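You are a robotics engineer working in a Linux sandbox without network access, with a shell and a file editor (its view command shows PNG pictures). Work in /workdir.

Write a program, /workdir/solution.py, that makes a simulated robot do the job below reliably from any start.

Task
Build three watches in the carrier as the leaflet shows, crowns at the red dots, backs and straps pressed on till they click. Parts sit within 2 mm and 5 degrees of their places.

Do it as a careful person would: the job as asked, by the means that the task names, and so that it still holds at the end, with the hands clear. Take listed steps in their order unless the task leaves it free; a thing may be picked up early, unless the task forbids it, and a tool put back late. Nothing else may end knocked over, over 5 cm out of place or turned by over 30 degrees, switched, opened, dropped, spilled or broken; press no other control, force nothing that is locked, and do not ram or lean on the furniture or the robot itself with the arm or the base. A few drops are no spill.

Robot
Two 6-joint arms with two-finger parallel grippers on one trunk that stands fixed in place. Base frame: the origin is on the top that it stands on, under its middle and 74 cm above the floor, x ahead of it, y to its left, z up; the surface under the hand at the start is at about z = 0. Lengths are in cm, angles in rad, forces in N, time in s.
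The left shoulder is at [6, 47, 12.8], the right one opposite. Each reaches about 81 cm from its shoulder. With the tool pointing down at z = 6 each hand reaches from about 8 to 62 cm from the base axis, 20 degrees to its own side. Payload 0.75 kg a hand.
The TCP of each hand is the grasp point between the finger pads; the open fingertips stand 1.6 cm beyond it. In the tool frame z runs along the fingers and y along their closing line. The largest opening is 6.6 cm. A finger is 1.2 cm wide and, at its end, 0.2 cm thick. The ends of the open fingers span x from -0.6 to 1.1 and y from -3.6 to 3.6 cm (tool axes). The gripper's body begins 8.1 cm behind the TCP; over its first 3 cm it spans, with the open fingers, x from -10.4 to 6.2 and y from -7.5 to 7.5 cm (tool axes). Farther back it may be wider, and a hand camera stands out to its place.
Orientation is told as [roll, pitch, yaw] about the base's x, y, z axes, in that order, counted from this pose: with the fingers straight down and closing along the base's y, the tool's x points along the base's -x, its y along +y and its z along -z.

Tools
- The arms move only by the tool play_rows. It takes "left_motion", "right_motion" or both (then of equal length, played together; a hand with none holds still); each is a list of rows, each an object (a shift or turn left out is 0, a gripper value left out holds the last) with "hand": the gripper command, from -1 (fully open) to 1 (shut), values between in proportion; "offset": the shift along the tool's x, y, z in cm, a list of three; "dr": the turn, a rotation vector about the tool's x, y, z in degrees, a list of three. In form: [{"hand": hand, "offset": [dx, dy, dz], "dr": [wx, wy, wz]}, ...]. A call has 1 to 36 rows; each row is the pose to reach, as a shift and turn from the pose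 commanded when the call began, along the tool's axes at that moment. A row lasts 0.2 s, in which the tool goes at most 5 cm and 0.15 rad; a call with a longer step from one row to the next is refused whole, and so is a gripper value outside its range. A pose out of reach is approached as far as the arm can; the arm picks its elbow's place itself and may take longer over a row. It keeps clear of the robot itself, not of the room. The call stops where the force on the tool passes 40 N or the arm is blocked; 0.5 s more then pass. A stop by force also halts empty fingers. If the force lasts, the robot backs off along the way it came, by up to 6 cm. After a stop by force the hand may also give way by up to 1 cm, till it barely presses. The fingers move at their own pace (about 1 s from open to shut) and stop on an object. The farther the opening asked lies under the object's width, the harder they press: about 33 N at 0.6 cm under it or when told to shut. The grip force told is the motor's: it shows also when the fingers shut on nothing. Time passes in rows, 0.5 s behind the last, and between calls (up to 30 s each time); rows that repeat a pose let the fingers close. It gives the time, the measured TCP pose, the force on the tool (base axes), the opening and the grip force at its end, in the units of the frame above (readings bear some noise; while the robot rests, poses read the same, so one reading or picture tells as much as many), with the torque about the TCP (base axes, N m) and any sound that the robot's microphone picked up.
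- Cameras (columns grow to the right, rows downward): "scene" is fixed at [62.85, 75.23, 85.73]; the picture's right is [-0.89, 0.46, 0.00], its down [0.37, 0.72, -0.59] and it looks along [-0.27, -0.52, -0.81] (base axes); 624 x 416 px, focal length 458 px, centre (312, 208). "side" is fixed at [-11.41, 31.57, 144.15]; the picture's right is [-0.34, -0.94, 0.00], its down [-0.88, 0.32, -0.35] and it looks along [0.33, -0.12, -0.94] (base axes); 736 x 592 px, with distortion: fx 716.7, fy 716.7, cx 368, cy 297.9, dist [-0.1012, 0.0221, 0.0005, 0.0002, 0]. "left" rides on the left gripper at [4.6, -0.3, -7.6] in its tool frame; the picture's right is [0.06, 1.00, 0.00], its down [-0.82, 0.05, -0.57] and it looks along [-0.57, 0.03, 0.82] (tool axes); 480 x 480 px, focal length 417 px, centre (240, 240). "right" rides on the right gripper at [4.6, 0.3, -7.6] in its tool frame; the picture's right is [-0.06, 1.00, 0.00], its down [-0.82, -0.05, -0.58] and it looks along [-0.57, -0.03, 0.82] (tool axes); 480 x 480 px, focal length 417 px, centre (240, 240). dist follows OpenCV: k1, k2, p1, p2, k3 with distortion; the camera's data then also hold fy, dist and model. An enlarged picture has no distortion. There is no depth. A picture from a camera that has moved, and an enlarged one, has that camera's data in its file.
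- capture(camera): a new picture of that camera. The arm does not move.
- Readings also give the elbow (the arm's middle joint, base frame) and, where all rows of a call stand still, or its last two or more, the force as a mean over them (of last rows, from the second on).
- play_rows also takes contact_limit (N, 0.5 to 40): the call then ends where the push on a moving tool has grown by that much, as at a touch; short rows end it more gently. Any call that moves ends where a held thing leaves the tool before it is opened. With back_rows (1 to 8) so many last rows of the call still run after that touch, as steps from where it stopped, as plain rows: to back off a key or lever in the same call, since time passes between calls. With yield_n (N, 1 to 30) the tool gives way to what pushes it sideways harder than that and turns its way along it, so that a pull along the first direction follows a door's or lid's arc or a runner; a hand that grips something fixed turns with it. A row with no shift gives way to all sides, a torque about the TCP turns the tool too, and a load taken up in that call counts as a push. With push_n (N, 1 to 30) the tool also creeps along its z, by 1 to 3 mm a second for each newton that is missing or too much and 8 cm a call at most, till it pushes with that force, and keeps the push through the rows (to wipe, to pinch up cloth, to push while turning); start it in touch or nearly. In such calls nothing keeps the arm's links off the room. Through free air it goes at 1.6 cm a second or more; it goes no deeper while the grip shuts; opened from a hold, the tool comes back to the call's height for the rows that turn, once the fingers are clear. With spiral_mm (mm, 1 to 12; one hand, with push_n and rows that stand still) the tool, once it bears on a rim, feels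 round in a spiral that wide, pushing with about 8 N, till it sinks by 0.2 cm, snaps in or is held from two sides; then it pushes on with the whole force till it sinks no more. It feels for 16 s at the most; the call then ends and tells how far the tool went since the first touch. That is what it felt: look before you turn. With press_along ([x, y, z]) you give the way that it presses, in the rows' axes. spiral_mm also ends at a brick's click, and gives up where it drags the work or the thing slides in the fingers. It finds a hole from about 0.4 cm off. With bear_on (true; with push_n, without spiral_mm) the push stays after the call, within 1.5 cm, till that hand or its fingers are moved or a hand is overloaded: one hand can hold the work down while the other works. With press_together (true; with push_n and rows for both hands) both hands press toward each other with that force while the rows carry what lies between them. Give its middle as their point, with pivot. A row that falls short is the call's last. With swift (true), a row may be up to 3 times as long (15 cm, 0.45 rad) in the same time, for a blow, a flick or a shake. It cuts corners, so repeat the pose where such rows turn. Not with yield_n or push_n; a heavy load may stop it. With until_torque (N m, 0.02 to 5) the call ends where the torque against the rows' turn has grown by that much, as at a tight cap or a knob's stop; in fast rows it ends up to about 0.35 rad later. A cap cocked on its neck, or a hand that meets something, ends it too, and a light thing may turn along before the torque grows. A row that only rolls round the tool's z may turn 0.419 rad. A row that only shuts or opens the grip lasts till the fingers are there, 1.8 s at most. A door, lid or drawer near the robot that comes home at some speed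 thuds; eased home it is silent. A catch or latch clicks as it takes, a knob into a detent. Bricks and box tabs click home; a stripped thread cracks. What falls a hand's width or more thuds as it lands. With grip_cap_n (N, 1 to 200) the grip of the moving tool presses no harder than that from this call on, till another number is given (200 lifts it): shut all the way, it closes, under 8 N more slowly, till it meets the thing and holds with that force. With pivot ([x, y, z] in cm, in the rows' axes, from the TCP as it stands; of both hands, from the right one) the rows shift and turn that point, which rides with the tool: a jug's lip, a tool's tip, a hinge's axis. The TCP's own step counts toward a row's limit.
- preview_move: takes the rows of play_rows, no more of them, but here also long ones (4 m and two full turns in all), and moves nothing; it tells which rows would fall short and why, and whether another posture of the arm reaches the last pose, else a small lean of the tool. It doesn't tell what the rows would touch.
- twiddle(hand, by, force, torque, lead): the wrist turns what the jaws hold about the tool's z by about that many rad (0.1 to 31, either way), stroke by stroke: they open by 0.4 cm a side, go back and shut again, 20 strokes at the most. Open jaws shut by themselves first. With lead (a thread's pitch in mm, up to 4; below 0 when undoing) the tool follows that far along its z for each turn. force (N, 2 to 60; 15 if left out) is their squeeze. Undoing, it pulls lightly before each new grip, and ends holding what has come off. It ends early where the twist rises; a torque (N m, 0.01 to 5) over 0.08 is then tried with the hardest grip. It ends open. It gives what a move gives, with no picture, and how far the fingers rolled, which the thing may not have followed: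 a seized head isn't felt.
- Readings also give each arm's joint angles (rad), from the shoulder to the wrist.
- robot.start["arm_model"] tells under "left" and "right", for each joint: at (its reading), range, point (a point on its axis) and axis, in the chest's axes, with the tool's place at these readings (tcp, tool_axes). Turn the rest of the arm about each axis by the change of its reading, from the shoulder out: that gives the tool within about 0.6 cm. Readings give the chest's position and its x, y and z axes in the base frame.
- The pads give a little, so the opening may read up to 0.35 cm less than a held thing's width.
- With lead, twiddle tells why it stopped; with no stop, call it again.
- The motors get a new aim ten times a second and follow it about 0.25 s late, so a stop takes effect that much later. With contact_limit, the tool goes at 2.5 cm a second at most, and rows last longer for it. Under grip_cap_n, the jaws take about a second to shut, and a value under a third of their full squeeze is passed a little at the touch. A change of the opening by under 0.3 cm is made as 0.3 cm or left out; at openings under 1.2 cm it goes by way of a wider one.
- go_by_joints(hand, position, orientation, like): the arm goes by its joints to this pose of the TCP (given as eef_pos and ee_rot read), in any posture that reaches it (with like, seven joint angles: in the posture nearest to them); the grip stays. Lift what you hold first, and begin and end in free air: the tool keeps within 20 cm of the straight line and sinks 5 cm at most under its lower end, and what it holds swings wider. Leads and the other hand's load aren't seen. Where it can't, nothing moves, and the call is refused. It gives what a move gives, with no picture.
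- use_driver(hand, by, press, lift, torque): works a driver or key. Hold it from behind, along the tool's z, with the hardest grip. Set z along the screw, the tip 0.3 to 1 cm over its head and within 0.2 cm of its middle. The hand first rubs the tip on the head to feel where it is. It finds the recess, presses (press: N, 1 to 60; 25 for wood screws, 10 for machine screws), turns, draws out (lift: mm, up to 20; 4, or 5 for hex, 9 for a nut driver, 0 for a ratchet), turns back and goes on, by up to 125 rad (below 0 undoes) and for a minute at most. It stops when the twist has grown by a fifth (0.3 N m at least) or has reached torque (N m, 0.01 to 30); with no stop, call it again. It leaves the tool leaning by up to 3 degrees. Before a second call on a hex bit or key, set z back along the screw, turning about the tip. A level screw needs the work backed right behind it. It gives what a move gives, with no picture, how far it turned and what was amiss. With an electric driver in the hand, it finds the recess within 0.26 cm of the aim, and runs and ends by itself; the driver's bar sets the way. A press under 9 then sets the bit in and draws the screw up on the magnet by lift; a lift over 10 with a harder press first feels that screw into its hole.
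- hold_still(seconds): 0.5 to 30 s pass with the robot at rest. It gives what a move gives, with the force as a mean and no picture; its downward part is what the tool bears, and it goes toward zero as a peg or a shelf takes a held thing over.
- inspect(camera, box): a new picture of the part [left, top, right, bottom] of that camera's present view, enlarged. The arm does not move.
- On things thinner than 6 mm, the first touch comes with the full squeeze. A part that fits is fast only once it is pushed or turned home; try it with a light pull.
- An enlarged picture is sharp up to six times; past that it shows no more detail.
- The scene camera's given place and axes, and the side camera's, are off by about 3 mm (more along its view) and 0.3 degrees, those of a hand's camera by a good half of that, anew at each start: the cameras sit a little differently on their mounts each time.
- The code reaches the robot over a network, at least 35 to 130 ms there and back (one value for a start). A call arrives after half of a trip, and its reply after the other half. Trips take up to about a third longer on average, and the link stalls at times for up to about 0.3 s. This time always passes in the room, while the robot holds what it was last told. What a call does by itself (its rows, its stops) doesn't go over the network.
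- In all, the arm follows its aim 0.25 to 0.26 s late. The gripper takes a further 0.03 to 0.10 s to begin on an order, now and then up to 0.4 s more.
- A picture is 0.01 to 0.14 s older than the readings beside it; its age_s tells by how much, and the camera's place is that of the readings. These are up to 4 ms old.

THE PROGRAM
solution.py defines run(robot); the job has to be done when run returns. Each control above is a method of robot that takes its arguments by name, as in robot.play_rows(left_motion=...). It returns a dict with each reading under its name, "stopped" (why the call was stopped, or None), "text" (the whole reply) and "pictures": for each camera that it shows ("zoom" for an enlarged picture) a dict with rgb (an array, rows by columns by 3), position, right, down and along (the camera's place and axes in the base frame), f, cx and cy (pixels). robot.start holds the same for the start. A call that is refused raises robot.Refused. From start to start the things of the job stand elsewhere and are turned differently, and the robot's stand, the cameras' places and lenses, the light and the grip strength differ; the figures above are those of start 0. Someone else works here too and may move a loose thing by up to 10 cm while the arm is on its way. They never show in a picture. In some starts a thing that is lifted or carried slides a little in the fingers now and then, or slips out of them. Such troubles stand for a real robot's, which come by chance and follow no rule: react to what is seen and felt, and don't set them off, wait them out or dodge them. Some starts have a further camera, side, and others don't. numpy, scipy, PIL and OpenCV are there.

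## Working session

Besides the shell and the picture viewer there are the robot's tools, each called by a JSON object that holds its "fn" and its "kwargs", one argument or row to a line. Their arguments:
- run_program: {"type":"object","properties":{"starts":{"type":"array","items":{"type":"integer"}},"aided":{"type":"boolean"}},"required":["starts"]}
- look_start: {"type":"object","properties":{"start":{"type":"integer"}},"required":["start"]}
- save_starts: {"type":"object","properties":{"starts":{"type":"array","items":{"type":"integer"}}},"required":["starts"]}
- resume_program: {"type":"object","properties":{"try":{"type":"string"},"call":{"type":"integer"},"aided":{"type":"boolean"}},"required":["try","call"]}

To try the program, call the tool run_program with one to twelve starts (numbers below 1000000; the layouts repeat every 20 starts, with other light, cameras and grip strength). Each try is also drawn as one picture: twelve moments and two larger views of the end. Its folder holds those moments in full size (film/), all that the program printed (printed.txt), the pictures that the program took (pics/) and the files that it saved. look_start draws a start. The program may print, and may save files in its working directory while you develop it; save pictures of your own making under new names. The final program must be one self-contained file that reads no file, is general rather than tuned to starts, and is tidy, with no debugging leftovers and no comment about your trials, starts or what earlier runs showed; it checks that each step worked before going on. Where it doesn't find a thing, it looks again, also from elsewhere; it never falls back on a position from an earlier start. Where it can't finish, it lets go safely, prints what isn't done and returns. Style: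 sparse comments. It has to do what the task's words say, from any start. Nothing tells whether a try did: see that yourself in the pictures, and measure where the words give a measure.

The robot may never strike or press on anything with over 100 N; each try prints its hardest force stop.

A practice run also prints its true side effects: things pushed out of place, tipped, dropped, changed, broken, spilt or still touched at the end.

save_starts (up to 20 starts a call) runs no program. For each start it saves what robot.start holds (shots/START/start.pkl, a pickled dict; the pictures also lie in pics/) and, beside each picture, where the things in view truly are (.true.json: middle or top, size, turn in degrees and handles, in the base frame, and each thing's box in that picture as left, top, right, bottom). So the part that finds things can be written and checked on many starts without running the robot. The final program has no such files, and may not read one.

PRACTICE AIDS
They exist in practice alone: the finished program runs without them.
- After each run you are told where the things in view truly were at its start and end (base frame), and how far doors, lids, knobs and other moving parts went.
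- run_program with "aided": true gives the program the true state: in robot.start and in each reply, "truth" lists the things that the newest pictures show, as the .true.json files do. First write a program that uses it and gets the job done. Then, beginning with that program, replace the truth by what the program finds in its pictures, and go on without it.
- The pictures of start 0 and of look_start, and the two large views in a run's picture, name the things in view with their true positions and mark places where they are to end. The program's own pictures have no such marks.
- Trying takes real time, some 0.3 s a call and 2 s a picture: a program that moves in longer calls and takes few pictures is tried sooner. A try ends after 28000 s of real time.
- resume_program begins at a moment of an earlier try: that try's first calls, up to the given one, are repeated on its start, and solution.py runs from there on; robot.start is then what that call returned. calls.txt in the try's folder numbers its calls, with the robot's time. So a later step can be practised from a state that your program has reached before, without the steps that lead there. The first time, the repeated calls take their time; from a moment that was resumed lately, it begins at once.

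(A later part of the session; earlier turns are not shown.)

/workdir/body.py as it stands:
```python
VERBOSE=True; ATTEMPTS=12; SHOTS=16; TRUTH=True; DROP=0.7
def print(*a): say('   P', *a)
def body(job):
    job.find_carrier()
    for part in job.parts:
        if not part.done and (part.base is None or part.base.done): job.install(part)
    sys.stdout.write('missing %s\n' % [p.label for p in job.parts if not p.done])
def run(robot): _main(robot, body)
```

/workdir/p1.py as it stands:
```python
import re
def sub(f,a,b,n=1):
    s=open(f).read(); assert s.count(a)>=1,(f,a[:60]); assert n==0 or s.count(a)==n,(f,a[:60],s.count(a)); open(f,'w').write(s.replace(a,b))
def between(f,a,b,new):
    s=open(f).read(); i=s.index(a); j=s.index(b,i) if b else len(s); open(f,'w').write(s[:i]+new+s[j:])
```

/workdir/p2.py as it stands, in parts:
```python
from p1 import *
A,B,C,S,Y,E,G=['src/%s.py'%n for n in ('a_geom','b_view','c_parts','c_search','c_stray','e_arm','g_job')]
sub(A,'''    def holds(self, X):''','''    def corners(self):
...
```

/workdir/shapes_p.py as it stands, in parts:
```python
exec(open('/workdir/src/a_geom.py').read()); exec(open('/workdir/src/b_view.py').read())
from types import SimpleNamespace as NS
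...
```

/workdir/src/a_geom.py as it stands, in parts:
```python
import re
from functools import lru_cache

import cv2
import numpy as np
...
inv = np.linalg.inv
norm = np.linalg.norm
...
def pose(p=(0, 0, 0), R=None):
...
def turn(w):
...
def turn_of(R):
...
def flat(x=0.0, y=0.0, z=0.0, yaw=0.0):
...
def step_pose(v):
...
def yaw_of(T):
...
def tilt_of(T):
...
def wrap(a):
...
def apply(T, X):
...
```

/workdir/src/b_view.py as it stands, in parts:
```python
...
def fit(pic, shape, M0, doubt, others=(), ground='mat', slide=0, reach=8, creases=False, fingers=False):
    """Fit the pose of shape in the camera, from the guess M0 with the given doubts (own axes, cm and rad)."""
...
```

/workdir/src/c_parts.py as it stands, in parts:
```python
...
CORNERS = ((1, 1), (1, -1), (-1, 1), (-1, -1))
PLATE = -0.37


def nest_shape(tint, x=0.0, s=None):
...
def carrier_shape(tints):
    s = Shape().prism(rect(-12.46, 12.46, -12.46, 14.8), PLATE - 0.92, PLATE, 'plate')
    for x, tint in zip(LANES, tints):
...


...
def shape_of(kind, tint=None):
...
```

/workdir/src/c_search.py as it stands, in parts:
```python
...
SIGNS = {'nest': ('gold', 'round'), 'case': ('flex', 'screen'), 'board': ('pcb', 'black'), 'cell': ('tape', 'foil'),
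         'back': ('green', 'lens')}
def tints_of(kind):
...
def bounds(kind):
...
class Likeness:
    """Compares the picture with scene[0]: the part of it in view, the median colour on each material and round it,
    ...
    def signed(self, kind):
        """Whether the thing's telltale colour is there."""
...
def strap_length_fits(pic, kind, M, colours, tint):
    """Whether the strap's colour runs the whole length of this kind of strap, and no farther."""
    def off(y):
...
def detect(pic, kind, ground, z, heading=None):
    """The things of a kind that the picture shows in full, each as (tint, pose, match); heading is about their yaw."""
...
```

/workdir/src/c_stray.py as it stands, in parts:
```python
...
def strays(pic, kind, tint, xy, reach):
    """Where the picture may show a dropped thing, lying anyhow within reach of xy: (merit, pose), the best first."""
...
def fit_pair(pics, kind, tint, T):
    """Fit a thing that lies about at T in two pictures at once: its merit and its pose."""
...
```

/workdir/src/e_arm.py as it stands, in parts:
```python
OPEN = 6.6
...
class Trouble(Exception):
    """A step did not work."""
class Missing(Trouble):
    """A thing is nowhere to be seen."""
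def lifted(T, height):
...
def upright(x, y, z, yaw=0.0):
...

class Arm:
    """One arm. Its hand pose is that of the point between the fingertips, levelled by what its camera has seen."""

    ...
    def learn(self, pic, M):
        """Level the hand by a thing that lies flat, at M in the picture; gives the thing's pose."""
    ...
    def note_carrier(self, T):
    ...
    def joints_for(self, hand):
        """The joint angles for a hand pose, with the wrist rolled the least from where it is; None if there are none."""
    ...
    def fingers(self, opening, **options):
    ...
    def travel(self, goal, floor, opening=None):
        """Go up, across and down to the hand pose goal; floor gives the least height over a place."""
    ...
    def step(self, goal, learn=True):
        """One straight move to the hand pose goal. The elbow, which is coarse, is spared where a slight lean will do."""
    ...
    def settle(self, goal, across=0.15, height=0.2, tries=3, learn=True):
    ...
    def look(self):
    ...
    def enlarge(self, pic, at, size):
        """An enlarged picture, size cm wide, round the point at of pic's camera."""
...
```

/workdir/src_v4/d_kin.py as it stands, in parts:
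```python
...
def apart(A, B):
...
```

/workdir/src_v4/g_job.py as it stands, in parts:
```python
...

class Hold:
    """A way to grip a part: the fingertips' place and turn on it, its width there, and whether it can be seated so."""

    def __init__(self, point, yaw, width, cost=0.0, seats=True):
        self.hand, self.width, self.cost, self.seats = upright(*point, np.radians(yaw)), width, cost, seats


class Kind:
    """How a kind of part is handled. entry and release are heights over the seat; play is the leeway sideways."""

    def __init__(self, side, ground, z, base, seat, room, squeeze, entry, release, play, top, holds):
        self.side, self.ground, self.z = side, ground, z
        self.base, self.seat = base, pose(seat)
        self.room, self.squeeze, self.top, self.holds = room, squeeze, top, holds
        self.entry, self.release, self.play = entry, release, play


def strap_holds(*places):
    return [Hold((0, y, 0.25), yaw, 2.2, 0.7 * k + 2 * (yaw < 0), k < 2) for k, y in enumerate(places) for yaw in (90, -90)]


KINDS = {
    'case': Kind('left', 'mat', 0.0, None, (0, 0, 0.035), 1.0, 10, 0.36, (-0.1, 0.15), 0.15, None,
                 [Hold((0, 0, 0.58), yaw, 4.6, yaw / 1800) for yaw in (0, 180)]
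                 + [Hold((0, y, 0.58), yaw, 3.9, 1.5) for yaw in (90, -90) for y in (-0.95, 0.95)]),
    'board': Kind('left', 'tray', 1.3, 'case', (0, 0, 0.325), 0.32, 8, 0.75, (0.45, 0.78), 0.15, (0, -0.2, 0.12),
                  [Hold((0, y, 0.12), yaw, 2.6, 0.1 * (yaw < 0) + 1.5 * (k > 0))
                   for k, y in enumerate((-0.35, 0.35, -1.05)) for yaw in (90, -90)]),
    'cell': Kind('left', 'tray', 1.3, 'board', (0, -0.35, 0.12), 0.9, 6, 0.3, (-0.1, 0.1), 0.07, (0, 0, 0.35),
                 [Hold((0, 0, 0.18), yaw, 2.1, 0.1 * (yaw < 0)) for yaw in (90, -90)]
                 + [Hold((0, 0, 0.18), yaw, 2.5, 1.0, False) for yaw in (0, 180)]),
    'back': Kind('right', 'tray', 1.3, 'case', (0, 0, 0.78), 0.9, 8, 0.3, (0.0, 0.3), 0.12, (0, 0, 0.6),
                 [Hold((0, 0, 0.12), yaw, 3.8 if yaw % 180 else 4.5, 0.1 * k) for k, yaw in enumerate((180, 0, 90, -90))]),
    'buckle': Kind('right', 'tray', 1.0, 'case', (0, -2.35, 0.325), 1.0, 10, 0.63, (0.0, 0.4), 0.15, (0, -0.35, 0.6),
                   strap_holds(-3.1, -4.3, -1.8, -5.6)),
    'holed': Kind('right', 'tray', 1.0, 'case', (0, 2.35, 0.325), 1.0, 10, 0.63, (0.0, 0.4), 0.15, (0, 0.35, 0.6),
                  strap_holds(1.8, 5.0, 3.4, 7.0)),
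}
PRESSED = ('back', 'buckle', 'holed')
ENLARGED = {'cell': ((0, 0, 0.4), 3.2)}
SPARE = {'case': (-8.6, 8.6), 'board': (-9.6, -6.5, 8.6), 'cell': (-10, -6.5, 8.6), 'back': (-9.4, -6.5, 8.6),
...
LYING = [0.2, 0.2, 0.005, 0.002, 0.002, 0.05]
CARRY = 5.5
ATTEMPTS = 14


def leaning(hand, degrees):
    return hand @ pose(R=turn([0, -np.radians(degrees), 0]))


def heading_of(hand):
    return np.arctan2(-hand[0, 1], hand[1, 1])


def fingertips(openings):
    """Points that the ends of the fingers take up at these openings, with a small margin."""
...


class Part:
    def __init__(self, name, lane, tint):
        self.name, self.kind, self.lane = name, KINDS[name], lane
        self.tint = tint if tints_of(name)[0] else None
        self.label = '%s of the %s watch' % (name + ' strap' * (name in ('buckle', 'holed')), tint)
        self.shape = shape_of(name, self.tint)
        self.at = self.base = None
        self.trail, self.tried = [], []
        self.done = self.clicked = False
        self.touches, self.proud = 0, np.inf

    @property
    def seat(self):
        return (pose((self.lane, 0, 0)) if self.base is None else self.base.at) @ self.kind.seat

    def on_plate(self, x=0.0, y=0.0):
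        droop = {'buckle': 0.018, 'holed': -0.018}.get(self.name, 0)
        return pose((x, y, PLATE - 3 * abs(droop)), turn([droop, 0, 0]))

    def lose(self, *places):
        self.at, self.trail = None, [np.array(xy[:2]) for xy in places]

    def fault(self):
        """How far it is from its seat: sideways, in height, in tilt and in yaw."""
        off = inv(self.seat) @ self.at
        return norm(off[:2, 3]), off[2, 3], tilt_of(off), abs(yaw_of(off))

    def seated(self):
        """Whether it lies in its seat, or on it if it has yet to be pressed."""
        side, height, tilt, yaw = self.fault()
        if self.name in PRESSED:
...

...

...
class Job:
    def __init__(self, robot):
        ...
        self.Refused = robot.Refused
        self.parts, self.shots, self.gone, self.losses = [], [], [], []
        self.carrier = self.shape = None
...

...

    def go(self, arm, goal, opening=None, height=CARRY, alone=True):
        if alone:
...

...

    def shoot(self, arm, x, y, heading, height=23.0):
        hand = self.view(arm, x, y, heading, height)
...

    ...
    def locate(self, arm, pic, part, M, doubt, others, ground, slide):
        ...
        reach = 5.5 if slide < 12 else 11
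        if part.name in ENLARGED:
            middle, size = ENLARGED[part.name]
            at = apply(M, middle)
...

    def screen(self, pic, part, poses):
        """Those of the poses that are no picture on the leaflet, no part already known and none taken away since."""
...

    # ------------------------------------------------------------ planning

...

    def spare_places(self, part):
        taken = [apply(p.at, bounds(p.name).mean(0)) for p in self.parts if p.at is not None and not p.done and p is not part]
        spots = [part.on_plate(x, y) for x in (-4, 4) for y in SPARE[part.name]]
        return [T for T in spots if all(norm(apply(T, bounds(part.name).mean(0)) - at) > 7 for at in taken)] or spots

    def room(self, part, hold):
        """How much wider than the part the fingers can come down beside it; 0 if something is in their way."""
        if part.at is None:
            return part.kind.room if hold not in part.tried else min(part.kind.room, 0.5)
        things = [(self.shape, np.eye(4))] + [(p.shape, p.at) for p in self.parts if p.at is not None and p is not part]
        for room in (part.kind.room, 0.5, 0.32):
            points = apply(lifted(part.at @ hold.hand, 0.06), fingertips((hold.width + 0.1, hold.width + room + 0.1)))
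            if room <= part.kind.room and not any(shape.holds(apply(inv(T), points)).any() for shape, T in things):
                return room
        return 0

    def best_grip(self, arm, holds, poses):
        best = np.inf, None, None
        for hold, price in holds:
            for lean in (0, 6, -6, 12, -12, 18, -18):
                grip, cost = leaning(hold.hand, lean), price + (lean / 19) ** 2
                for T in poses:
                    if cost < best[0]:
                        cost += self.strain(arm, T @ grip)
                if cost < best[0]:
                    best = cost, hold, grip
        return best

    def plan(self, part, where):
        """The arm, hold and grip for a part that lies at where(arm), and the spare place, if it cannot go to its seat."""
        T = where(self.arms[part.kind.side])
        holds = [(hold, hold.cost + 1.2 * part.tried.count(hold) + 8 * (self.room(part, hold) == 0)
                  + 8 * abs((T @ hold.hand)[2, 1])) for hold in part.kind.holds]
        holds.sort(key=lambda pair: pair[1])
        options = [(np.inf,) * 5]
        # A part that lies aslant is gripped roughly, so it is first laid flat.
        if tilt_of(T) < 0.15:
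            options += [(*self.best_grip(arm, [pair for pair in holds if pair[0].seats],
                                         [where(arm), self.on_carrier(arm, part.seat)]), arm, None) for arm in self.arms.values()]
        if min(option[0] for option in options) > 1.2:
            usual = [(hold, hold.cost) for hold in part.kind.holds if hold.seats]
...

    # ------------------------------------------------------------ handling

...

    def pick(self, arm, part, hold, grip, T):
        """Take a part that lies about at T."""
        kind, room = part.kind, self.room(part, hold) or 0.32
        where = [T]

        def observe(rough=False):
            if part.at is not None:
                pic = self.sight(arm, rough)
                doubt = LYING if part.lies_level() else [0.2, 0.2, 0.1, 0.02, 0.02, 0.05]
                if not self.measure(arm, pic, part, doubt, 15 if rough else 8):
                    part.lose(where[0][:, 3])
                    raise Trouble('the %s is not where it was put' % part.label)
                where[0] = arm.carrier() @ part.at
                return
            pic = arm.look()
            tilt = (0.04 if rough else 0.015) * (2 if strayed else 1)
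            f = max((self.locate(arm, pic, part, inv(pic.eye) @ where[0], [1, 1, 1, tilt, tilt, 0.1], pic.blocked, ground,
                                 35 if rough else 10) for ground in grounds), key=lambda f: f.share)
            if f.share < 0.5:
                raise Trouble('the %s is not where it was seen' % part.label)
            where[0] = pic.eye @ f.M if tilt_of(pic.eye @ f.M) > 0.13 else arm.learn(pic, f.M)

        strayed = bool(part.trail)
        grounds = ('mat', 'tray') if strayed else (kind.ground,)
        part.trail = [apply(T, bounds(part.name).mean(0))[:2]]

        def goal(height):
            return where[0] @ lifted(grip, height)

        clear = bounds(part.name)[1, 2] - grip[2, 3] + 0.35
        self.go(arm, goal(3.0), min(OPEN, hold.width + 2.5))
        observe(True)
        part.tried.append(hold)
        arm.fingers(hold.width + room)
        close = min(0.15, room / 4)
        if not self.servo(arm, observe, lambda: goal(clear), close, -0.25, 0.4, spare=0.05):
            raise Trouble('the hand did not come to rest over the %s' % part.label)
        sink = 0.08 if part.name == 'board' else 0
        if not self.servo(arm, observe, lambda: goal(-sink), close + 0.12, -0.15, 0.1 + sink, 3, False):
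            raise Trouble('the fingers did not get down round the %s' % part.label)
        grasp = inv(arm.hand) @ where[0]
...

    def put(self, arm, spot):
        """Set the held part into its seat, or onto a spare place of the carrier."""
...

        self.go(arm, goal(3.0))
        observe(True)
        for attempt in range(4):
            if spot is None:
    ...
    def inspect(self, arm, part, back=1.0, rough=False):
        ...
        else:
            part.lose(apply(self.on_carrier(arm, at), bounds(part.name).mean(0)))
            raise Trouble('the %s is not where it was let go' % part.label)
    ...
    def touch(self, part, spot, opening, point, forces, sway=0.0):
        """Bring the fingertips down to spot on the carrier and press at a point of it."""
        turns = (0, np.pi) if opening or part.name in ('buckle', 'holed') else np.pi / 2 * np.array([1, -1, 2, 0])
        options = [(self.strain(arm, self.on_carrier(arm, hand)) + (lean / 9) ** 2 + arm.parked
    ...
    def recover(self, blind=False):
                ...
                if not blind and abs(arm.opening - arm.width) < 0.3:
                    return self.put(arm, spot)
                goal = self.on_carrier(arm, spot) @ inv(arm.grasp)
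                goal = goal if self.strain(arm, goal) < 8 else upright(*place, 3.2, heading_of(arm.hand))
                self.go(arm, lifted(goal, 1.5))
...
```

```bash
cd /workdir && cat > p3.py <<'E'
from p1 import *
S,Y,G=['src/%s.py'%n for n in ('c_search','c_stray','g_job')]
between(G,'class Hold:','PRESSED = ','''class Hold:
    """A way to grip a part: the fingertips' place and turn on it, and its width there.
    With a final hold the part can be seated or, if it lies upside down, turned over."""

    def __init__(self, point, yaw, width, cost=0.0, final=True, lean=0):
        self.hand, self.width, self.cost, self.final = leaning(upright(*point, np.radians(yaw)), lean), width, cost, final
        self.leans = (0, 6) if lean else (0, 6, -6, 12, -12, 18, -18)
        self.place = point, yaw % 180


def across(places, z, width, cost, final=False):
    return [Hold((0, y, z), yaw, width, cost + 0.1 * (yaw < 0), final) for y in places for yaw in (90, -90)]


def along(z, width, cost, final=False):
    return [Hold((0, 0, z), yaw, width, cost + 0.1 * (yaw == 0), final) for yaw in (180, 0)]


def strap_holds(*places):
    return [Hold((0, y, 0.25), yaw, 2.2, 0.7 * k + 2 * (yaw < 0), k < 2) for k, y in enumerate(places) for yaw in (90, -90)]


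def under_holds(first, second, z, width, *places):
    return ([Hold((0, y, z + 0.17), yaw, width, lean=-28) for y, yaw in ((first, 90), (second, -90))]
            + across({first, second, *places}, z, width, 0.0))


class Kind:
    """How a kind of part is handled. entry and release are heights over the seat; play is the leeway sideways."""

    def __init__(self, side, ground, z, base, seat, room, squeeze, entry, release, play, top, holds, under):
        self.side, self.ground, self.z = side, ground, z
        self.base, self.seat = base, pose(seat)
        self.room, self.squeeze, self.top, self.holds = room, squeeze, top, (holds, under)
        self.entry, self.release, self.play = entry, release, play


KINDS = {
    'case': Kind('left', 'mat', 0.0, None, (0, 0, 0.035), 1.0, 10, 0.36, (-0.1, 0.15), 0.15, None,
                 [Hold((0, 0, 0.58), yaw, 4.6, yaw / 1800) for yaw in (0, 180)]
                 + across((-0.95, 0.95), 0.58, 3.9, 1.5, True) + across((-2.8, 2.8), 0.45, 2.98, 3.0),
                 under_holds(1.3, -1.3, 0.25, 3.9) + across((-2.8, 2.8), 0.45, 2.98, 1.5)),
    'board': Kind('left', 'tray', 1.3, 'case', (0, 0, 0.325), 0.32, 8, 0.75, (0.45, 0.78), 0.15, (0, -0.2, 0.12),
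                  across((-0.35,), 0.12, 2.6, 0.0, True) + across((0.35, -1.05), 0.12, 2.6, 1.5, True) + along(0.12, 3.65, 2.0),
                  under_holds(0, 0, 0.1, 3.18, -0.8, 0.7) + along(0.1, 3.86, 0.5)),
    'cell': Kind('left', 'tray', 1.3, 'board', (0, -0.35, 0.12), 0.9, 6, 0.3, (-0.1, 0.1), 0.07, (0, 0, 0.35),
                 across((0,), 0.18, 2.1, 0.0, True) + along(0.18, 2.5, 1.0) + across((-0.8, 0.8), 0.18, 2.1, 2.0),
                 under_holds(0.6, -0.6, 0.13, 2.1) + along(0.13, 2.5, 0.5)),
    'back': Kind('right', 'tray', 1.3, 'case', (0, 0, 0.78), 0.9, 8, 0.3, (0.0, 0.3), 0.12, (0, 0, 0.6),
                 along(0.12, 4.5, 0.0, True) + across((0,), 0.12, 3.8, 0.2, True) + across((-1.1, 1.1), 0.12, 3.8, 2.0),
                 under_holds(0, 0, 0.08, 3.8, -1.1, 1.1) + along(0.08, 4.5, 0.5)),
    'buckle': Kind('right', 'tray', 1.0, 'case', (0, -2.35, 0.325), 1.0, 10, 0.63, (0.0, 0.4), 0.15, (0, -0.35, 0.6),
                   strap_holds(-3.1, -4.3, -1.8, -5.6, -0.5), under_holds(-5.6, -2.5, 0.2, 2.2, -4, -0.5)),
    'holed': Kind('right', 'tray', 1.0, 'case', (0, 2.35, 0.325), 1.0, 10, 0.63, (0.0, 0.4), 0.15, (0, 0.35, 0.6),
                  strap_holds(1.8, 5.0, 3.4, 7.0, 0.5, 9.5), under_holds(3, 8.9, 0.1, 2.2, 6, 0.5)),
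}
STRAPS = ('buckle', 'holed')
''')
sub(G,"PRESSED = ('back', 'buckle', 'holed')","PRESSED = ('back', *STRAPS)")
between(G,'def leaning(','def fingertips','')
sub('src/e_arm.py','class Arm:','''def leaning(hand, degrees):
    return hand @ pose(R=turn([0, -np.radians(degrees), 0]))


def heading_of(hand):
    return np.arctan2(-hand[0, 1], hand[1, 1])


class Arm:''')
sub(G,"CARRY = 5.5\nATTEMPTS = 14","ALOFT = 5.5\nATTEMPTS = 14")
sub('src/c_parts.py',"PLATE = -0.37\n","PLATE = -0.37\nFAR_EDGE = 14.8\n")
sub('src/c_parts.py',"-12.46, 14.8)","-12.46, FAR_EDGE)")
between(G,'class Part:','    def fault(self)','''class Part:
    def __init__(self, name, lane, tint):
        self.name, self.kind, self.lane = name, KINDS[name], lane
        self.tint = tint if tints_of(name)[0] else None
        self.label = '%s of the %s watch' % (name + ' strap' * (name in STRAPS), tint)
        self.at = self.base = None
        self.trail, self.tried = [], []
        self.done = self.clicked = self.taken = False
        self.touches, self.proud, self.losses = 0, np.inf, 0
        self.lay(False)

    def lay(self, under):
        """Note whether it lies upside down."""
        self.under, self.form = under, self.name + ' under' * under
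        self.shape, self.middle = shape_of(self.form, self.tint), bounds(self.form).mean(0)
        self.holds = self.kind.holds[under]

    @property
    def seat(self):
        return (pose((self.lane, 0, 0)) if self.base is None else self.base.at) @ self.kind.seat

    def on_plate(self, x=0.0, y=0.0):
        droop = {'buckle': 0.018, 'holed': -0.018}.get(self.form, 0)
        return pose((x, y, PLATE - 3 * abs(droop)), turn([droop, 0, 0]))

    def lose(self, *places):
        self.at, self.trail = None, [np.array(xy[:2]) for xy in places]
        self.losses += 1

''')
sub(G,"return norm(off[:2, 3]), off[2, 3], tilt_of(off), abs(yaw_of(off))","return norm(off[:2, 3]), off[2, 3], np.pi if self.under else tilt_of(off), abs(yaw_of(off))")
between(G,'    def go(self','    def shoot(self','''    def clearance(self, arm, goal):
        """The least height over a place at which what the hand holds passes over the trays and the watches."""
        corners = np.vstack([apply(hand @ arm.grasp, arm.held.shape.corners()) - hand[:3, 3] for hand in (arm.hand, goal)])
        margin = 0.8 + 0.06 * norm(corners, axis=1).max() + max(0.2, -corners[:, 2].min())
        carrier = arm.carrier(goal)
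        tall = carrier[2, 3] + (1.5 if any(p.name == 'back' and p.at is not None for p in self.parts) else 1.1)

        def floor(xy):
            outside = np.abs(apply(inv(carrier), corners + [*xy, 0])[:, :2]) - [10.5, 12]
            return margin + np.interp(norm(np.maximum(outside, 0), axis=1).min(), [2, 5], [tall, 1.9])

        return floor

    def go(self, arm, goal, opening=None, height=ALOFT, alone=True):
        if alone:
            self.park(self.other(arm))
        floor = self.clearance(arm, goal) if arm.held else lambda xy: height
        if self.carrier is not None and (norm(apart(arm.hand, goal)[:3]) > 12 or norm(apart(arm.hand, goal)[3:]) > 0.6):
            # Beside the leaflet the hand comes and goes without turning.
            for T in (arm.hand, goal):
                if T[0, 3] > self.carrier[0, 3] + 18:
                    xy = self.carrier[0, 3] + 11, T[1, 3] + 3 * arm.sign
                    via = pose((*xy, max(T[2, 3], floor(xy))), T[:3, :3])
                    if arm.joints_for(via) is not None:
                        arm.travel(via, floor, opening)
        arm.travel(goal, floor, opening)

    def view(self, arm, x, y, heading, height, sides=(0,)):
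        """The best hand pose from which, shifted to these sides, to look at a place, or None."""
        options = []
        for swing in np.radians([0, 30, -30, 60, -60, 90, -90, 135, -135, 180]):
            for lean in (0, 12, -12):
                hand = leaning(upright(0, 0, height, heading + swing), lean)
                eye, ray = (hand @ inv(arm.mount))[:3, 3], hand[:3, :3] @ [-0.45, 0, 1]
                hand[:2, 3] = (x, y) - (eye + ray * (1.2 - eye[2]) / ray[2])[:2]
                strain = max(self.strain(arm, hand @ pose((0, side, 0)), 0) for side in sides)
                options.append((strain + 0.8 * abs(swing) + lean / 30, hand))
            if min(cost for cost, _ in options) < 0.8 * abs(swing) + 0.3:
                break
        cost, hand = min(options, key=lambda option: option[0])
        return hand if cost < 8 else None

''')
between(G,'    def screen(self','    # ------------------------------------------------------------ planning','''    def unknown(self, pic, part, T):
        """Whether a pose is no picture on the leaflet, no part already known and none that was taken away since."""
        age = self.shots.index(pic) if pic in self.shots else len(self.shots)
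        printed = part.name != 'case' and T[0, 3] > self.carrier[0, 3] + 21 and abs(T[1, 3]) < 40
        gone = any(name == part.name and when > age and norm(T[:2, 3] - xy) < 3 for name, xy, when in self.gone)
        known = any(p.name == part.name and p.at is not None and norm(apart(self.on_carrier(pic.arm, p.at), T)[:2]) < 1.2
                    for p in self.parts)
        return not (printed or gone or known)

    def sightings(self, pic, part):
        """Where a picture shows such a part as it was laid out."""
        if part.name not in pic.found:
            heading = None if part.name == 'case' else yaw_of(self.carrier)
            pic.found[part.name] = sorted(detect(pic, part.name, part.kind.ground, part.kind.z, heading), key=lambda s: -s[2])
        return [flat(*T[:3, 3], yaw_of(T)) for tint, T, _ in pic.found[part.name]
                if tint == part.tint and self.unknown(pic, part, T)]

    def laid_out(self, part):
        """Where such a part was seen before, or is seen in new pictures."""
        side = part.kind.side
        for pic in self.shots[::-1]:
            if pic.arm.side == side:
                yield from self.sightings(pic, part)
        while self.fresh[side]:
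            x, y, heading = self.fresh[side].pop(0)
            pic = self.shoot(self.arms[side], x, y, np.radians(heading))
            if pic:
                yield from self.sightings(pic, part)

    def confirm(self, part, guess):
        """The pose of a part that was laid out, seen from close by, or None."""
        plan = self.plan(part, lambda arm: guess)
        self.gone.append((part.name, guess[:2, 3], len(self.shots)))
        pic = plan and self.shoot(plan[0], *apply(guess, part.middle)[:2], heading_of(guess @ plan[2]),
                                  15.0 if part.name == 'holed' else 13.0)
        seen = [T for T in (self.sightings(pic, part) if pic else ()) if part.tint or norm(apart(T, guess)[:2]) < 4]
        return min(seen, key=lambda T: norm(apart(T, guess)[:2]), default=None)

    def register(self, pic):
        """If the newest picture shows the carrier, all that lies on it is known there."""
        f, pic.known = self.carrier_in(pic.arm, pic), []
        if f.share > 0.6 and f.count > 100:
            pic.arm.note_carrier(pic.arm.learn(pic, f.M))
            pic.known = self.scene(pic.arm, pic, f.M)

    def stray(self, pic, part, T):
        """Whether a pose may be that of a dropped part, and not of one that still waits in its place."""
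        waiting = [W for old in self.shots if part.taken and part.name in old.found for W in self.sightings(old, part)]
        return self.unknown(pic, part, T) and all(norm(apart(W, T)[:2]) > 1.5 for W in waiting)

    def dropped(self, pic, part, xy, reach):
        """Where the newest picture may show the part, lying anyhow within reach of xy, and whether upside down."""
        self.register(pic)
        found = [(merit - 0.25 * under, under, T) for under in (False, True)[:2 - (part.name in STRAPS)]
                 for merit, T in strays(pic, part.name + ' under' * under, part.tint, xy, reach)]
        return [(under, T) for merit, under, T in sorted(found, key=lambda s: -s[0]) if merit > 0.85 and self.stray(pic, part, T)]

    def search(self, part, places):
        """Look round places where a part was lost, from three sides."""
        for k, heading in enumerate(np.radians([0, 70, -70]) + 0.5 * np.sin(2.4 * (part.losses - 1))):
            for xy in places:
                arm = min(self.arms.values(), key=lambda arm: norm(xy - arm.chain.shoulder[:2]))
                pic = self.shoot(arm, *xy, heading, 18.0 - 2 * k)
                if pic:
                    yield from self.dropped(pic, part, xy, 11)[:2]
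                    seat = self.on_carrier(arm, part.seat)
                    if part.taken and norm(apply(seat, part.middle)[:2] - xy) < 8:
                        yield False, seat

    def sweep(self, part):
        """Look everywhere."""
        views = [(arm, x, y, np.radians(h)) for arm in self.arms.values() for x, y, h in VIEWS[arm.side]]
        for arm, x, y, heading in sorted(views, key=lambda view: view[0].side != part.kind.side):
            pic = self.shoot(arm, x, y, heading + 0.25, 20.0)
            if pic:
                yield from self.dropped(pic, part, (x, y), 13)[:1]

    def examine(self, arm, part, guess, heading):
        """Settle how a dropped part lies, from two pictures taken close by; gives its pose and the last picture."""
        middle = apply(guess, part.middle)[:2]
        hand = self.view(arm, *middle, heading, 8.0, (-2.5, 2.5))
        if hand is None:
            return None, None
        pics = []
        for side in (-2.5, 2.5):
            self.go(arm, hand @ pose((0, side, 0)), OPEN)
            pics.append(arm.look())
        first, pic = pics
        pic.arm, shift = arm, inv(first.told) @ pic.told
        self.register(pic)
        first.eye, first.known = pic.eye @ inv(shift), [(shape, shift @ M) for shape, M in pic.known]
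        options = [(1.15, part.under, None)]
        for under in (False, True)[:2 - (part.name in STRAPS)]:
            form = part.name + ' under' * under
            starts = [T for p in pics for _, T in strays(p, form, part.tint, middle, 3)[:2]]
            for start in starts + [guess, flat(*guess[:3, 3], yaw_of(guess))] * (under == part.under):
                merit, T = fit_pair(pics, form, part.tint, start)
                if merit and self.stray(pic, part, T):
                    options.append((merit + 0.15 * sum(telltale(p, form, part.tint, T) for p in pics), under, T))
        _, under, T = max(options, key=lambda option: option[0])
        part.lay(under)
        return T, pic

    def check_side(self, arm, part, T):
        """Settle which side of a strap is up: on its underside, the block at its end stands proud of the band."""
        end = np.sign(part.middle[1])
        out = (T[:3, 3] - arm.chain.shoulder)[:2]
        heading = yaw_of(T) + np.pi * (T[:2, 0] @ out < 0)
        pic = self.shoot(arm, *apply(T, (0, 1.5 * end, 0))[:2], heading, 6.0)
        if pic is None:
            return T
        M = fit(pic, part.shape, inv(pic.eye) @ T, [1, 1, 0.5, 0.02, 0.02, 0.04], pic.blocked, 'plate', 30, 11).M
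        zoom = arm.enlarge(pic, apply(M, (0, 0.9 * end, 0.4)), 4.0)
        rise = pose((0, 0, 0.285 if part.name == 'holed' else 0.11))
        upper, under = (fit(zoom, shape_of(form, part.tint), start, [0.1, 0.1, 0.1, 0.01, 0.03, 0.02], pic.blocked, 'plate', 12, 11)
                        for form, start in ((part.name, M), (part.name + ' under', M @ rise)))
        part.lay(bool(under.share > upper.share + 0.03))
        return T @ rise if part.under else T

    def retrieve(self, part, guesses):
        """The pose of a dropped part at the first of the guesses that proves right, and the picture that shows it."""
        for under, guess in guesses:
            part.lay(under)
            middle = apply(guess, part.middle)[:2]
            if sum(norm(middle - xy) < 1.2 for xy in self.vain) < 2:
                plan = self.plan(part, lambda arm: guess)
                T, pic = self.examine(plan[0], part, guess, heading_of(guess @ plan[2])) if plan else (None, None)
                if T is not None:
                    return T, pic
                self.vain.append(middle)
        return None, None

    def find(self, part):
        """The pose of a part, checked from close by; None if it lies on the carrier, where its place is noted."""
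        self.vain = []
        T, pic = self.retrieve(part, self.search(part, part.trail))
        if T is None and part.taken:
            self.losses.append((part.name, part.tint, part.trail[0]))
        for guess in self.laid_out(part) if T is None and not part.taken else ():
            part.lay(False)
            part.trail, T = [], self.confirm(part, guess)
            if T is None:
                part.lose(apply(guess, part.middle))
                T, pic = self.retrieve(part, self.search(part, part.trail))
            if T is not None:
                break
        if T is None:
            places = [xy for *sort, xy in self.losses if sort == [part.name, part.tint]]
            T, pic = self.retrieve(part, chain(self.search(part, places), self.sweep(part)))
        if T is None:
            raise Missing('the %s was not found' % part.label)
        self.gone.append((part.name, T[:2, 3], len(self.shots)))
        if part.form == 'back' and abs(wrap(yaw_of(T) - yaw_of(self.carrier))) > np.pi / 2:
            T = T @ flat(yaw=np.pi)
        if pic is None:
            return T
        arm, carrier = pic.arm, pic.arm.carrier()
        part.trail = [apply(T, part.middle)[:2]]
        if part.name in STRAPS:
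            T = self.check_side(arm, part, T)
        x, y, _ = apply(inv(carrier) @ T, part.middle)
        if not pic.known or abs(x) > 12.5 or abs(y - 1.2) > 13.6:
            return T
        part.at = inv(carrier) @ T
        if part.fault()[0] < 0.4 and not part.under:
            grip = self.plan(part, lambda arm: self.on_carrier(arm, part.at))
            arm, grip = (grip[0], grip[2]) if grip else (arm, part.holds[0].hand)
            self.go(arm, lifted(self.on_carrier(arm, part.at) @ grip, 2.0), OPEN)
            self.inspect(arm, part, rough=True)
        return None

''')
sub('src/a_geom.py',"from functools import lru_cache\n","from functools import lru_cache\nfrom itertools import chain\n")
sub(G,"self.parts, self.shots, self.gone, self.losses = [], [], [], []","self.parts, self.shots, self.gone, self.losses, self.vain = [], [], [], [], []")
open(Y,'a').write('''

def telltale(pic, kind, tint, T):
    """Whether the picture shows at T the colours by which a thing that lies right side up is told."""
    M = inv(pic.eye) @ T
    like = Likeness(pic, [(shape_of(kind, tint), M)] + pic.blocked)
    if kind in ('buckle', 'holed'):
        return tint in like.colours and strap_length_fits(pic, kind, M, like.colours, tint)
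    return kind in SIGNS and like.signed(kind)
''')
between(G,'    def spare_places(self','    # ------------------------------------------------------------ handling','''    def spare_places(self, part):
        taken = [apply(p.at, p.middle) for p in self.parts if p.at is not None and not p.done and p is not part]
        spots = [part.on_plate(x, y) for x in (-4, 4) for y in SPARE[part.name]]
        return [T for T in spots if all(norm(apply(T, part.middle) - at) > 7 for at in taken)] or spots

    def room(self, part, hold, at):
        """How much wider than a part at that place the fingers can come down beside it; 0 if something is in their way."""
        things = [(self.shape, np.eye(4))] + [(p.shape, p.at) for p in self.parts if p.at is not None and p is not part]
        most = min(0.9 if part.under else part.kind.room, (1.0, 0.5, 0.32)[len(part.tried) % 3])
        bottom = apply(at, part.shape.corners())[:, 2].min()
        for room in (most, 0.5, 0.32):
            points = apply(lifted(at @ hold.hand, 0.06), fingertips((hold.width + 0.1, hold.width + room + 0.1)))
            points[:, 2] = np.maximum(points[:, 2], bottom + 0.15)
            if room <= most and not any(shape.holds(apply(inv(T), points)).any() for shape, T in things):
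                return room
        return 0

    def best_grip(self, arm, holds, poses):
        best = np.inf, None, None
        for hold, price in holds:
            for lean in hold.leans:
                grip, cost = leaning(hold.hand, lean), price + (lean / 19) ** 2
                for T in poses:
                    if cost < best[0]:
                        cost += self.strain(arm, T @ grip)
                if cost < best[0]:
                    best = cost, hold, grip
        return best

    def brink(self, arm):
        """The cost and the hand pose, over the carrier's far edge, with which an arm can turn a part over."""
        hands = [leaning(upright(x, FAR_EDGE + 1, PLATE + 2, np.pi / 2), 40) for x in (-4, 4)]
        return min(((self.strain(arm, self.on_carrier(arm, hand)), hand) for hand in hands), key=lambda pair: pair[0])

    def last_move(self, arm, part, holds, T):
        """The cost, hold and grip with which an arm takes a part from T to its seat, or turns it over."""
        poses = [T] if part.under else [T, self.on_carrier(arm, part.seat)]
        cost, hold, grip = self.best_grip(arm, [pair for pair in holds if pair[0].final], poses)
        return cost + (self.brink(arm)[0] if part.under else 0), hold, grip

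    def plan(self, part, where):
        """The arm, hold and grip for a part that lies at where(arm), and the spare place, if it needs to go there first."""
        arm = self.arms[part.kind.side]
        T = where(arm)
        at = inv(arm.carrier(T)) @ T if part.at is None else part.at
        holds = [(hold, hold.cost + 2.5 * part.tried.count(hold.place) + 8 * (self.room(part, hold, at) == 0)
                  + 8 * abs((T @ hold.hand)[2, 1])) for hold in part.holds]
        holds.sort(key=lambda pair: pair[1])
        options = [(np.inf,) * 5]
        # A part that lies aslant is gripped roughly, so it is first laid flat.
        if tilt_of(T) < 0.15:
            options += [(*self.last_move(arm, part, holds, where(arm)), arm, None) for arm in self.arms.values()]
        if min(option[0] for option in options) > 1.2:
            usual = [(hold, hold.cost) for hold in part.holds]
            holds = [pair for pair in holds if not (part.under and pair[0].final)]
            for spot in self.spare_places(part):
                more = min(self.last_move(arm, part, usual, self.on_carrier(arm, spot))[0] for arm in self.arms.values())
                more += 4 if part.at is not None and part.lies_level() else 1.2
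                for arm in self.arms.values() if more < min(option[0] for option in options) else ():
                    cost, hold, grip = self.best_grip(arm, holds, [where(arm), self.on_carrier(arm, spot)])
                    options.append((cost + more, hold, grip, arm, spot))
        cost, hold, grip, arm, spot = min(options, key=lambda option: option[0])
        return (arm, hold, grip, spot) if cost < 40 else None

''')
between(G,'    def pick(self','    def put(self','''    def pick(self, arm, part, hold, grip, T):
        """Take a part that lies about at T."""
        kind, where = part.kind, [T]
        room = self.room(part, hold, inv(arm.carrier(T)) @ T if part.at is None else part.at) or 0.32
        strayed = bool(part.trail) if part.at is None else not part.lies_level()

        def fail(how):
            part.lose(apply(where[0], part.middle))
            raise Trouble(how % part.label)

        def observe(rough=False):
            if part.at is not None:
                pic = self.sight(arm, rough)
                doubt = [0.2, 0.2, 0.03, 0.01, 0.01, 0.05] if strayed else LYING
                if not self.measure(arm, pic, part, doubt, 15 if rough else 8):
                    fail('the %s is not where it was put')
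                where[0] = arm.carrier() @ part.at
                return
            pic = arm.look()
            tilt = 0.04 if rough else 0.015
            f = max((self.locate(arm, pic, part, inv(pic.eye) @ where[0], [1, 1, 1, tilt, tilt, 0.1], pic.blocked, ground,
                                 35 if rough else 10) for ground in (('mat', 'tray') if strayed else (kind.ground,))),
                    key=lambda f: f.share)
            if f.share < 0.5:
                fail('the %s is not where it was seen')
            where[0] = pic.eye @ f.M if strayed else arm.learn(pic, f.M)

        def goal(height):
            return where[0] @ lifted(grip, height)

        part.trail = [apply(T, part.middle)[:2]]
        clear = bounds(part.form)[1, 2] - grip[2, 3] + 0.35 + 0.5 * abs(hold.hand[2, 0])
        sink = min(0.4, 0.12 * (1 + len(part.tried))) if strayed else 0.08 * (part.form == 'board')
        part.tried.append(hold.place)
        self.go(arm, goal(3.0), min(OPEN, hold.width + 2.5))
        observe(True)
        arm.fingers(hold.width + room)
        close = min(0.15, room / 4)
        if not self.servo(arm, observe, lambda: goal(clear), close, -0.25, 0.4, spare=0.05):
            raise Trouble('the hand did not come to rest over the %s' % part.label)
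        self.servo(arm, observe, lambda: goal(-sink), close + 0.12, -0.15, 0.1 + 0.08 * (sink > 0), 3, False)
        grasp = inv(arm.hand) @ where[0]
        if inv(grasp)[2, 3] - grip[2, 3] > 0.25:
            fail('the fingers did not get down round the %s')
        arm.fingers(0, grip_cap_n=kind.squeeze)
        if abs(arm.opening - hold.width + 0.05) > 0.25:
            arm.fingers(max(hold.width, arm.opening) + room)
            fail('the fingers missed the %s')
        square = np.zeros(6)
        square[1] = -(grasp @ grip)[1, 3]
        square[[3, 5]] = -turn_of(grasp @ grip)[[0, 2]]
        arm.held, arm.grasp, arm.width = part, step_pose(square) @ grasp, arm.opening
        part.at, part.tried, part.touches, part.proud, part.clicked, part.taken = None, [], 0, np.inf, False, True
        arm.step(lifted(arm.hand, 1.5), False)

    def turn_over(self, arm):
        """Draw the hanging end of the held part over the carrier's far edge, which swings it right side up."""
        part, hand = arm.held, self.brink(arm)[1]

        def goal(carrier, y, z):
            corners = apply(hand @ arm.grasp, part.shape.corners())
            return carrier @ pose((0, FAR_EDGE + y - corners[:, 1].min(), PLATE + z - corners[:, 2].min())) @ hand

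        known = arm.levels, arm.carriers
        self.go(arm, goal(arm.carrier(self.carrier @ hand), -9, 3.0))
        self.sight(arm, True)
        carrier, (arm.levels, arm.carriers) = arm.carrier(), known
        self.go(arm, goal(carrier, 1.2, 1.0))
        arm.settle(goal(carrier, 1.2, -0.7), 0.3, 0.1)
        x, _, z = (inv(carrier) @ arm.hand)[:3, 3]
        length = z - PLATE + 1
        for y, z in ((0.6 * length, z), (length + 1.2, PLATE + 1.0)):
            arm.step(carrier @ pose((x, FAR_EDGE - y, z), hand[:3, :3]), False)
        arm.fingers(arm.opening + 1)
        arm.held = None
        part.lay(False)
        part.lose(apply(carrier, (x, FAR_EDGE - 1.2 - np.ptp(bounds(part.form)[:, 1]) / 2, 0)))
        arm.step(arm.hand @ pose((0, 0, -2.5)), False)

''')
sub(G,"self.go(arm, goal(3.0))\n        observe(True)\n        for attempt","self.go(arm, goal(2.0))\n        observe(True)\n        for attempt")
sub(G,"part.lose(apply(self.on_carrier(arm, at), bounds(part.name).mean(0)))","part.lose(apply(self.on_carrier(arm, at), part.middle))")
sub(G,"part.name in ('buckle', 'holed') else","part.name in STRAPS else")
sub(G,"""            self.put(arm, spot)

    def install""","""            if part.under and spot is None:
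                self.turn_over(arm)
            else:
                self.put(arm, spot)

    def install""")
sub(G,"if part.name in ENLARGED:\n            middle, size = ENLARGED[part.name]","if part.name in ENLARGED:\n            middle, size = ENLARGED[part.name]")
E
python p3.py && grep -n "bounds(part.name)\|CARRY\|\.seats" src/*.py
```

```text
(no output)
```

```bash
cd /workdir && ls && wc -l src/*.py hooks.py && cat mk.sh
```

```text
an1.py
an10.py
an11.py
an12.py
an13.py
an14.py
an15.py
an2.py
an3.py
an4.py
an5.py
an6.py
an7.py
an8.py
an9.py
b1.pkl
body.py
body_drop.py
body_main.py
body_press.py
bundle.py
carriers.pkl
col.py
dbg.py
dev.py
dr.py
ep.sh
geo.py
hooks.py
kin.py
lg.sh
lib0.py
mem.txt
mk.sh
mont.py
mp.py
o1.txt
o2.txt
ov.py
p1.py
p2.py
p3.py
pics
plot.py
pv.py
rec_044.pkl
resume.py
runs
sd.py
shapefit.py
shapes_p.py
shots
sm.sh
solution.py
src
src_v1
src_v2
src_v3
src_v4
st1.py
start0
survey.py
t1.py
t10.py
t11.py
t12.py
t13.py
t14.py
t15.py
t16.py
t17.py
t2.py
t3.py
t4.py
t5.py
t6.py
t7.py
t8.py
t9.py
td.py
te.py
truth.py
ts.py
v
zv.py
   145 src/a_geom.py
   219 src/b_view.py
   124 src/c_parts.py
   169 src/c_search.py
   186 src/c_stray.py
    50 src/d_kin.py
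   273 src/e_arm.py
   882 src/g_job.py
   179 hooks.py
  2227 total
# sh mk.sh [RUN CALL]
cd /workdir
python - "$@" <<'P' > resume.py
import sys,glob,pickle,base64,os
if len(sys.argv)<3: print('RESUME=None')
else:
    f=glob.glob('runs/%s*'%sys.argv[1])[0]+'/state.pkl'; n=int(sys.argv[2])
    print('RESUME=(%d,%r)'%(n,base64.b64encode(pickle.load(open(f,'rb'))[n]) if os.path.exists(f) else None))
P
cat src/*.py resume.py hooks.py survey.py body.py > solution.py; python -c "import solution"
```

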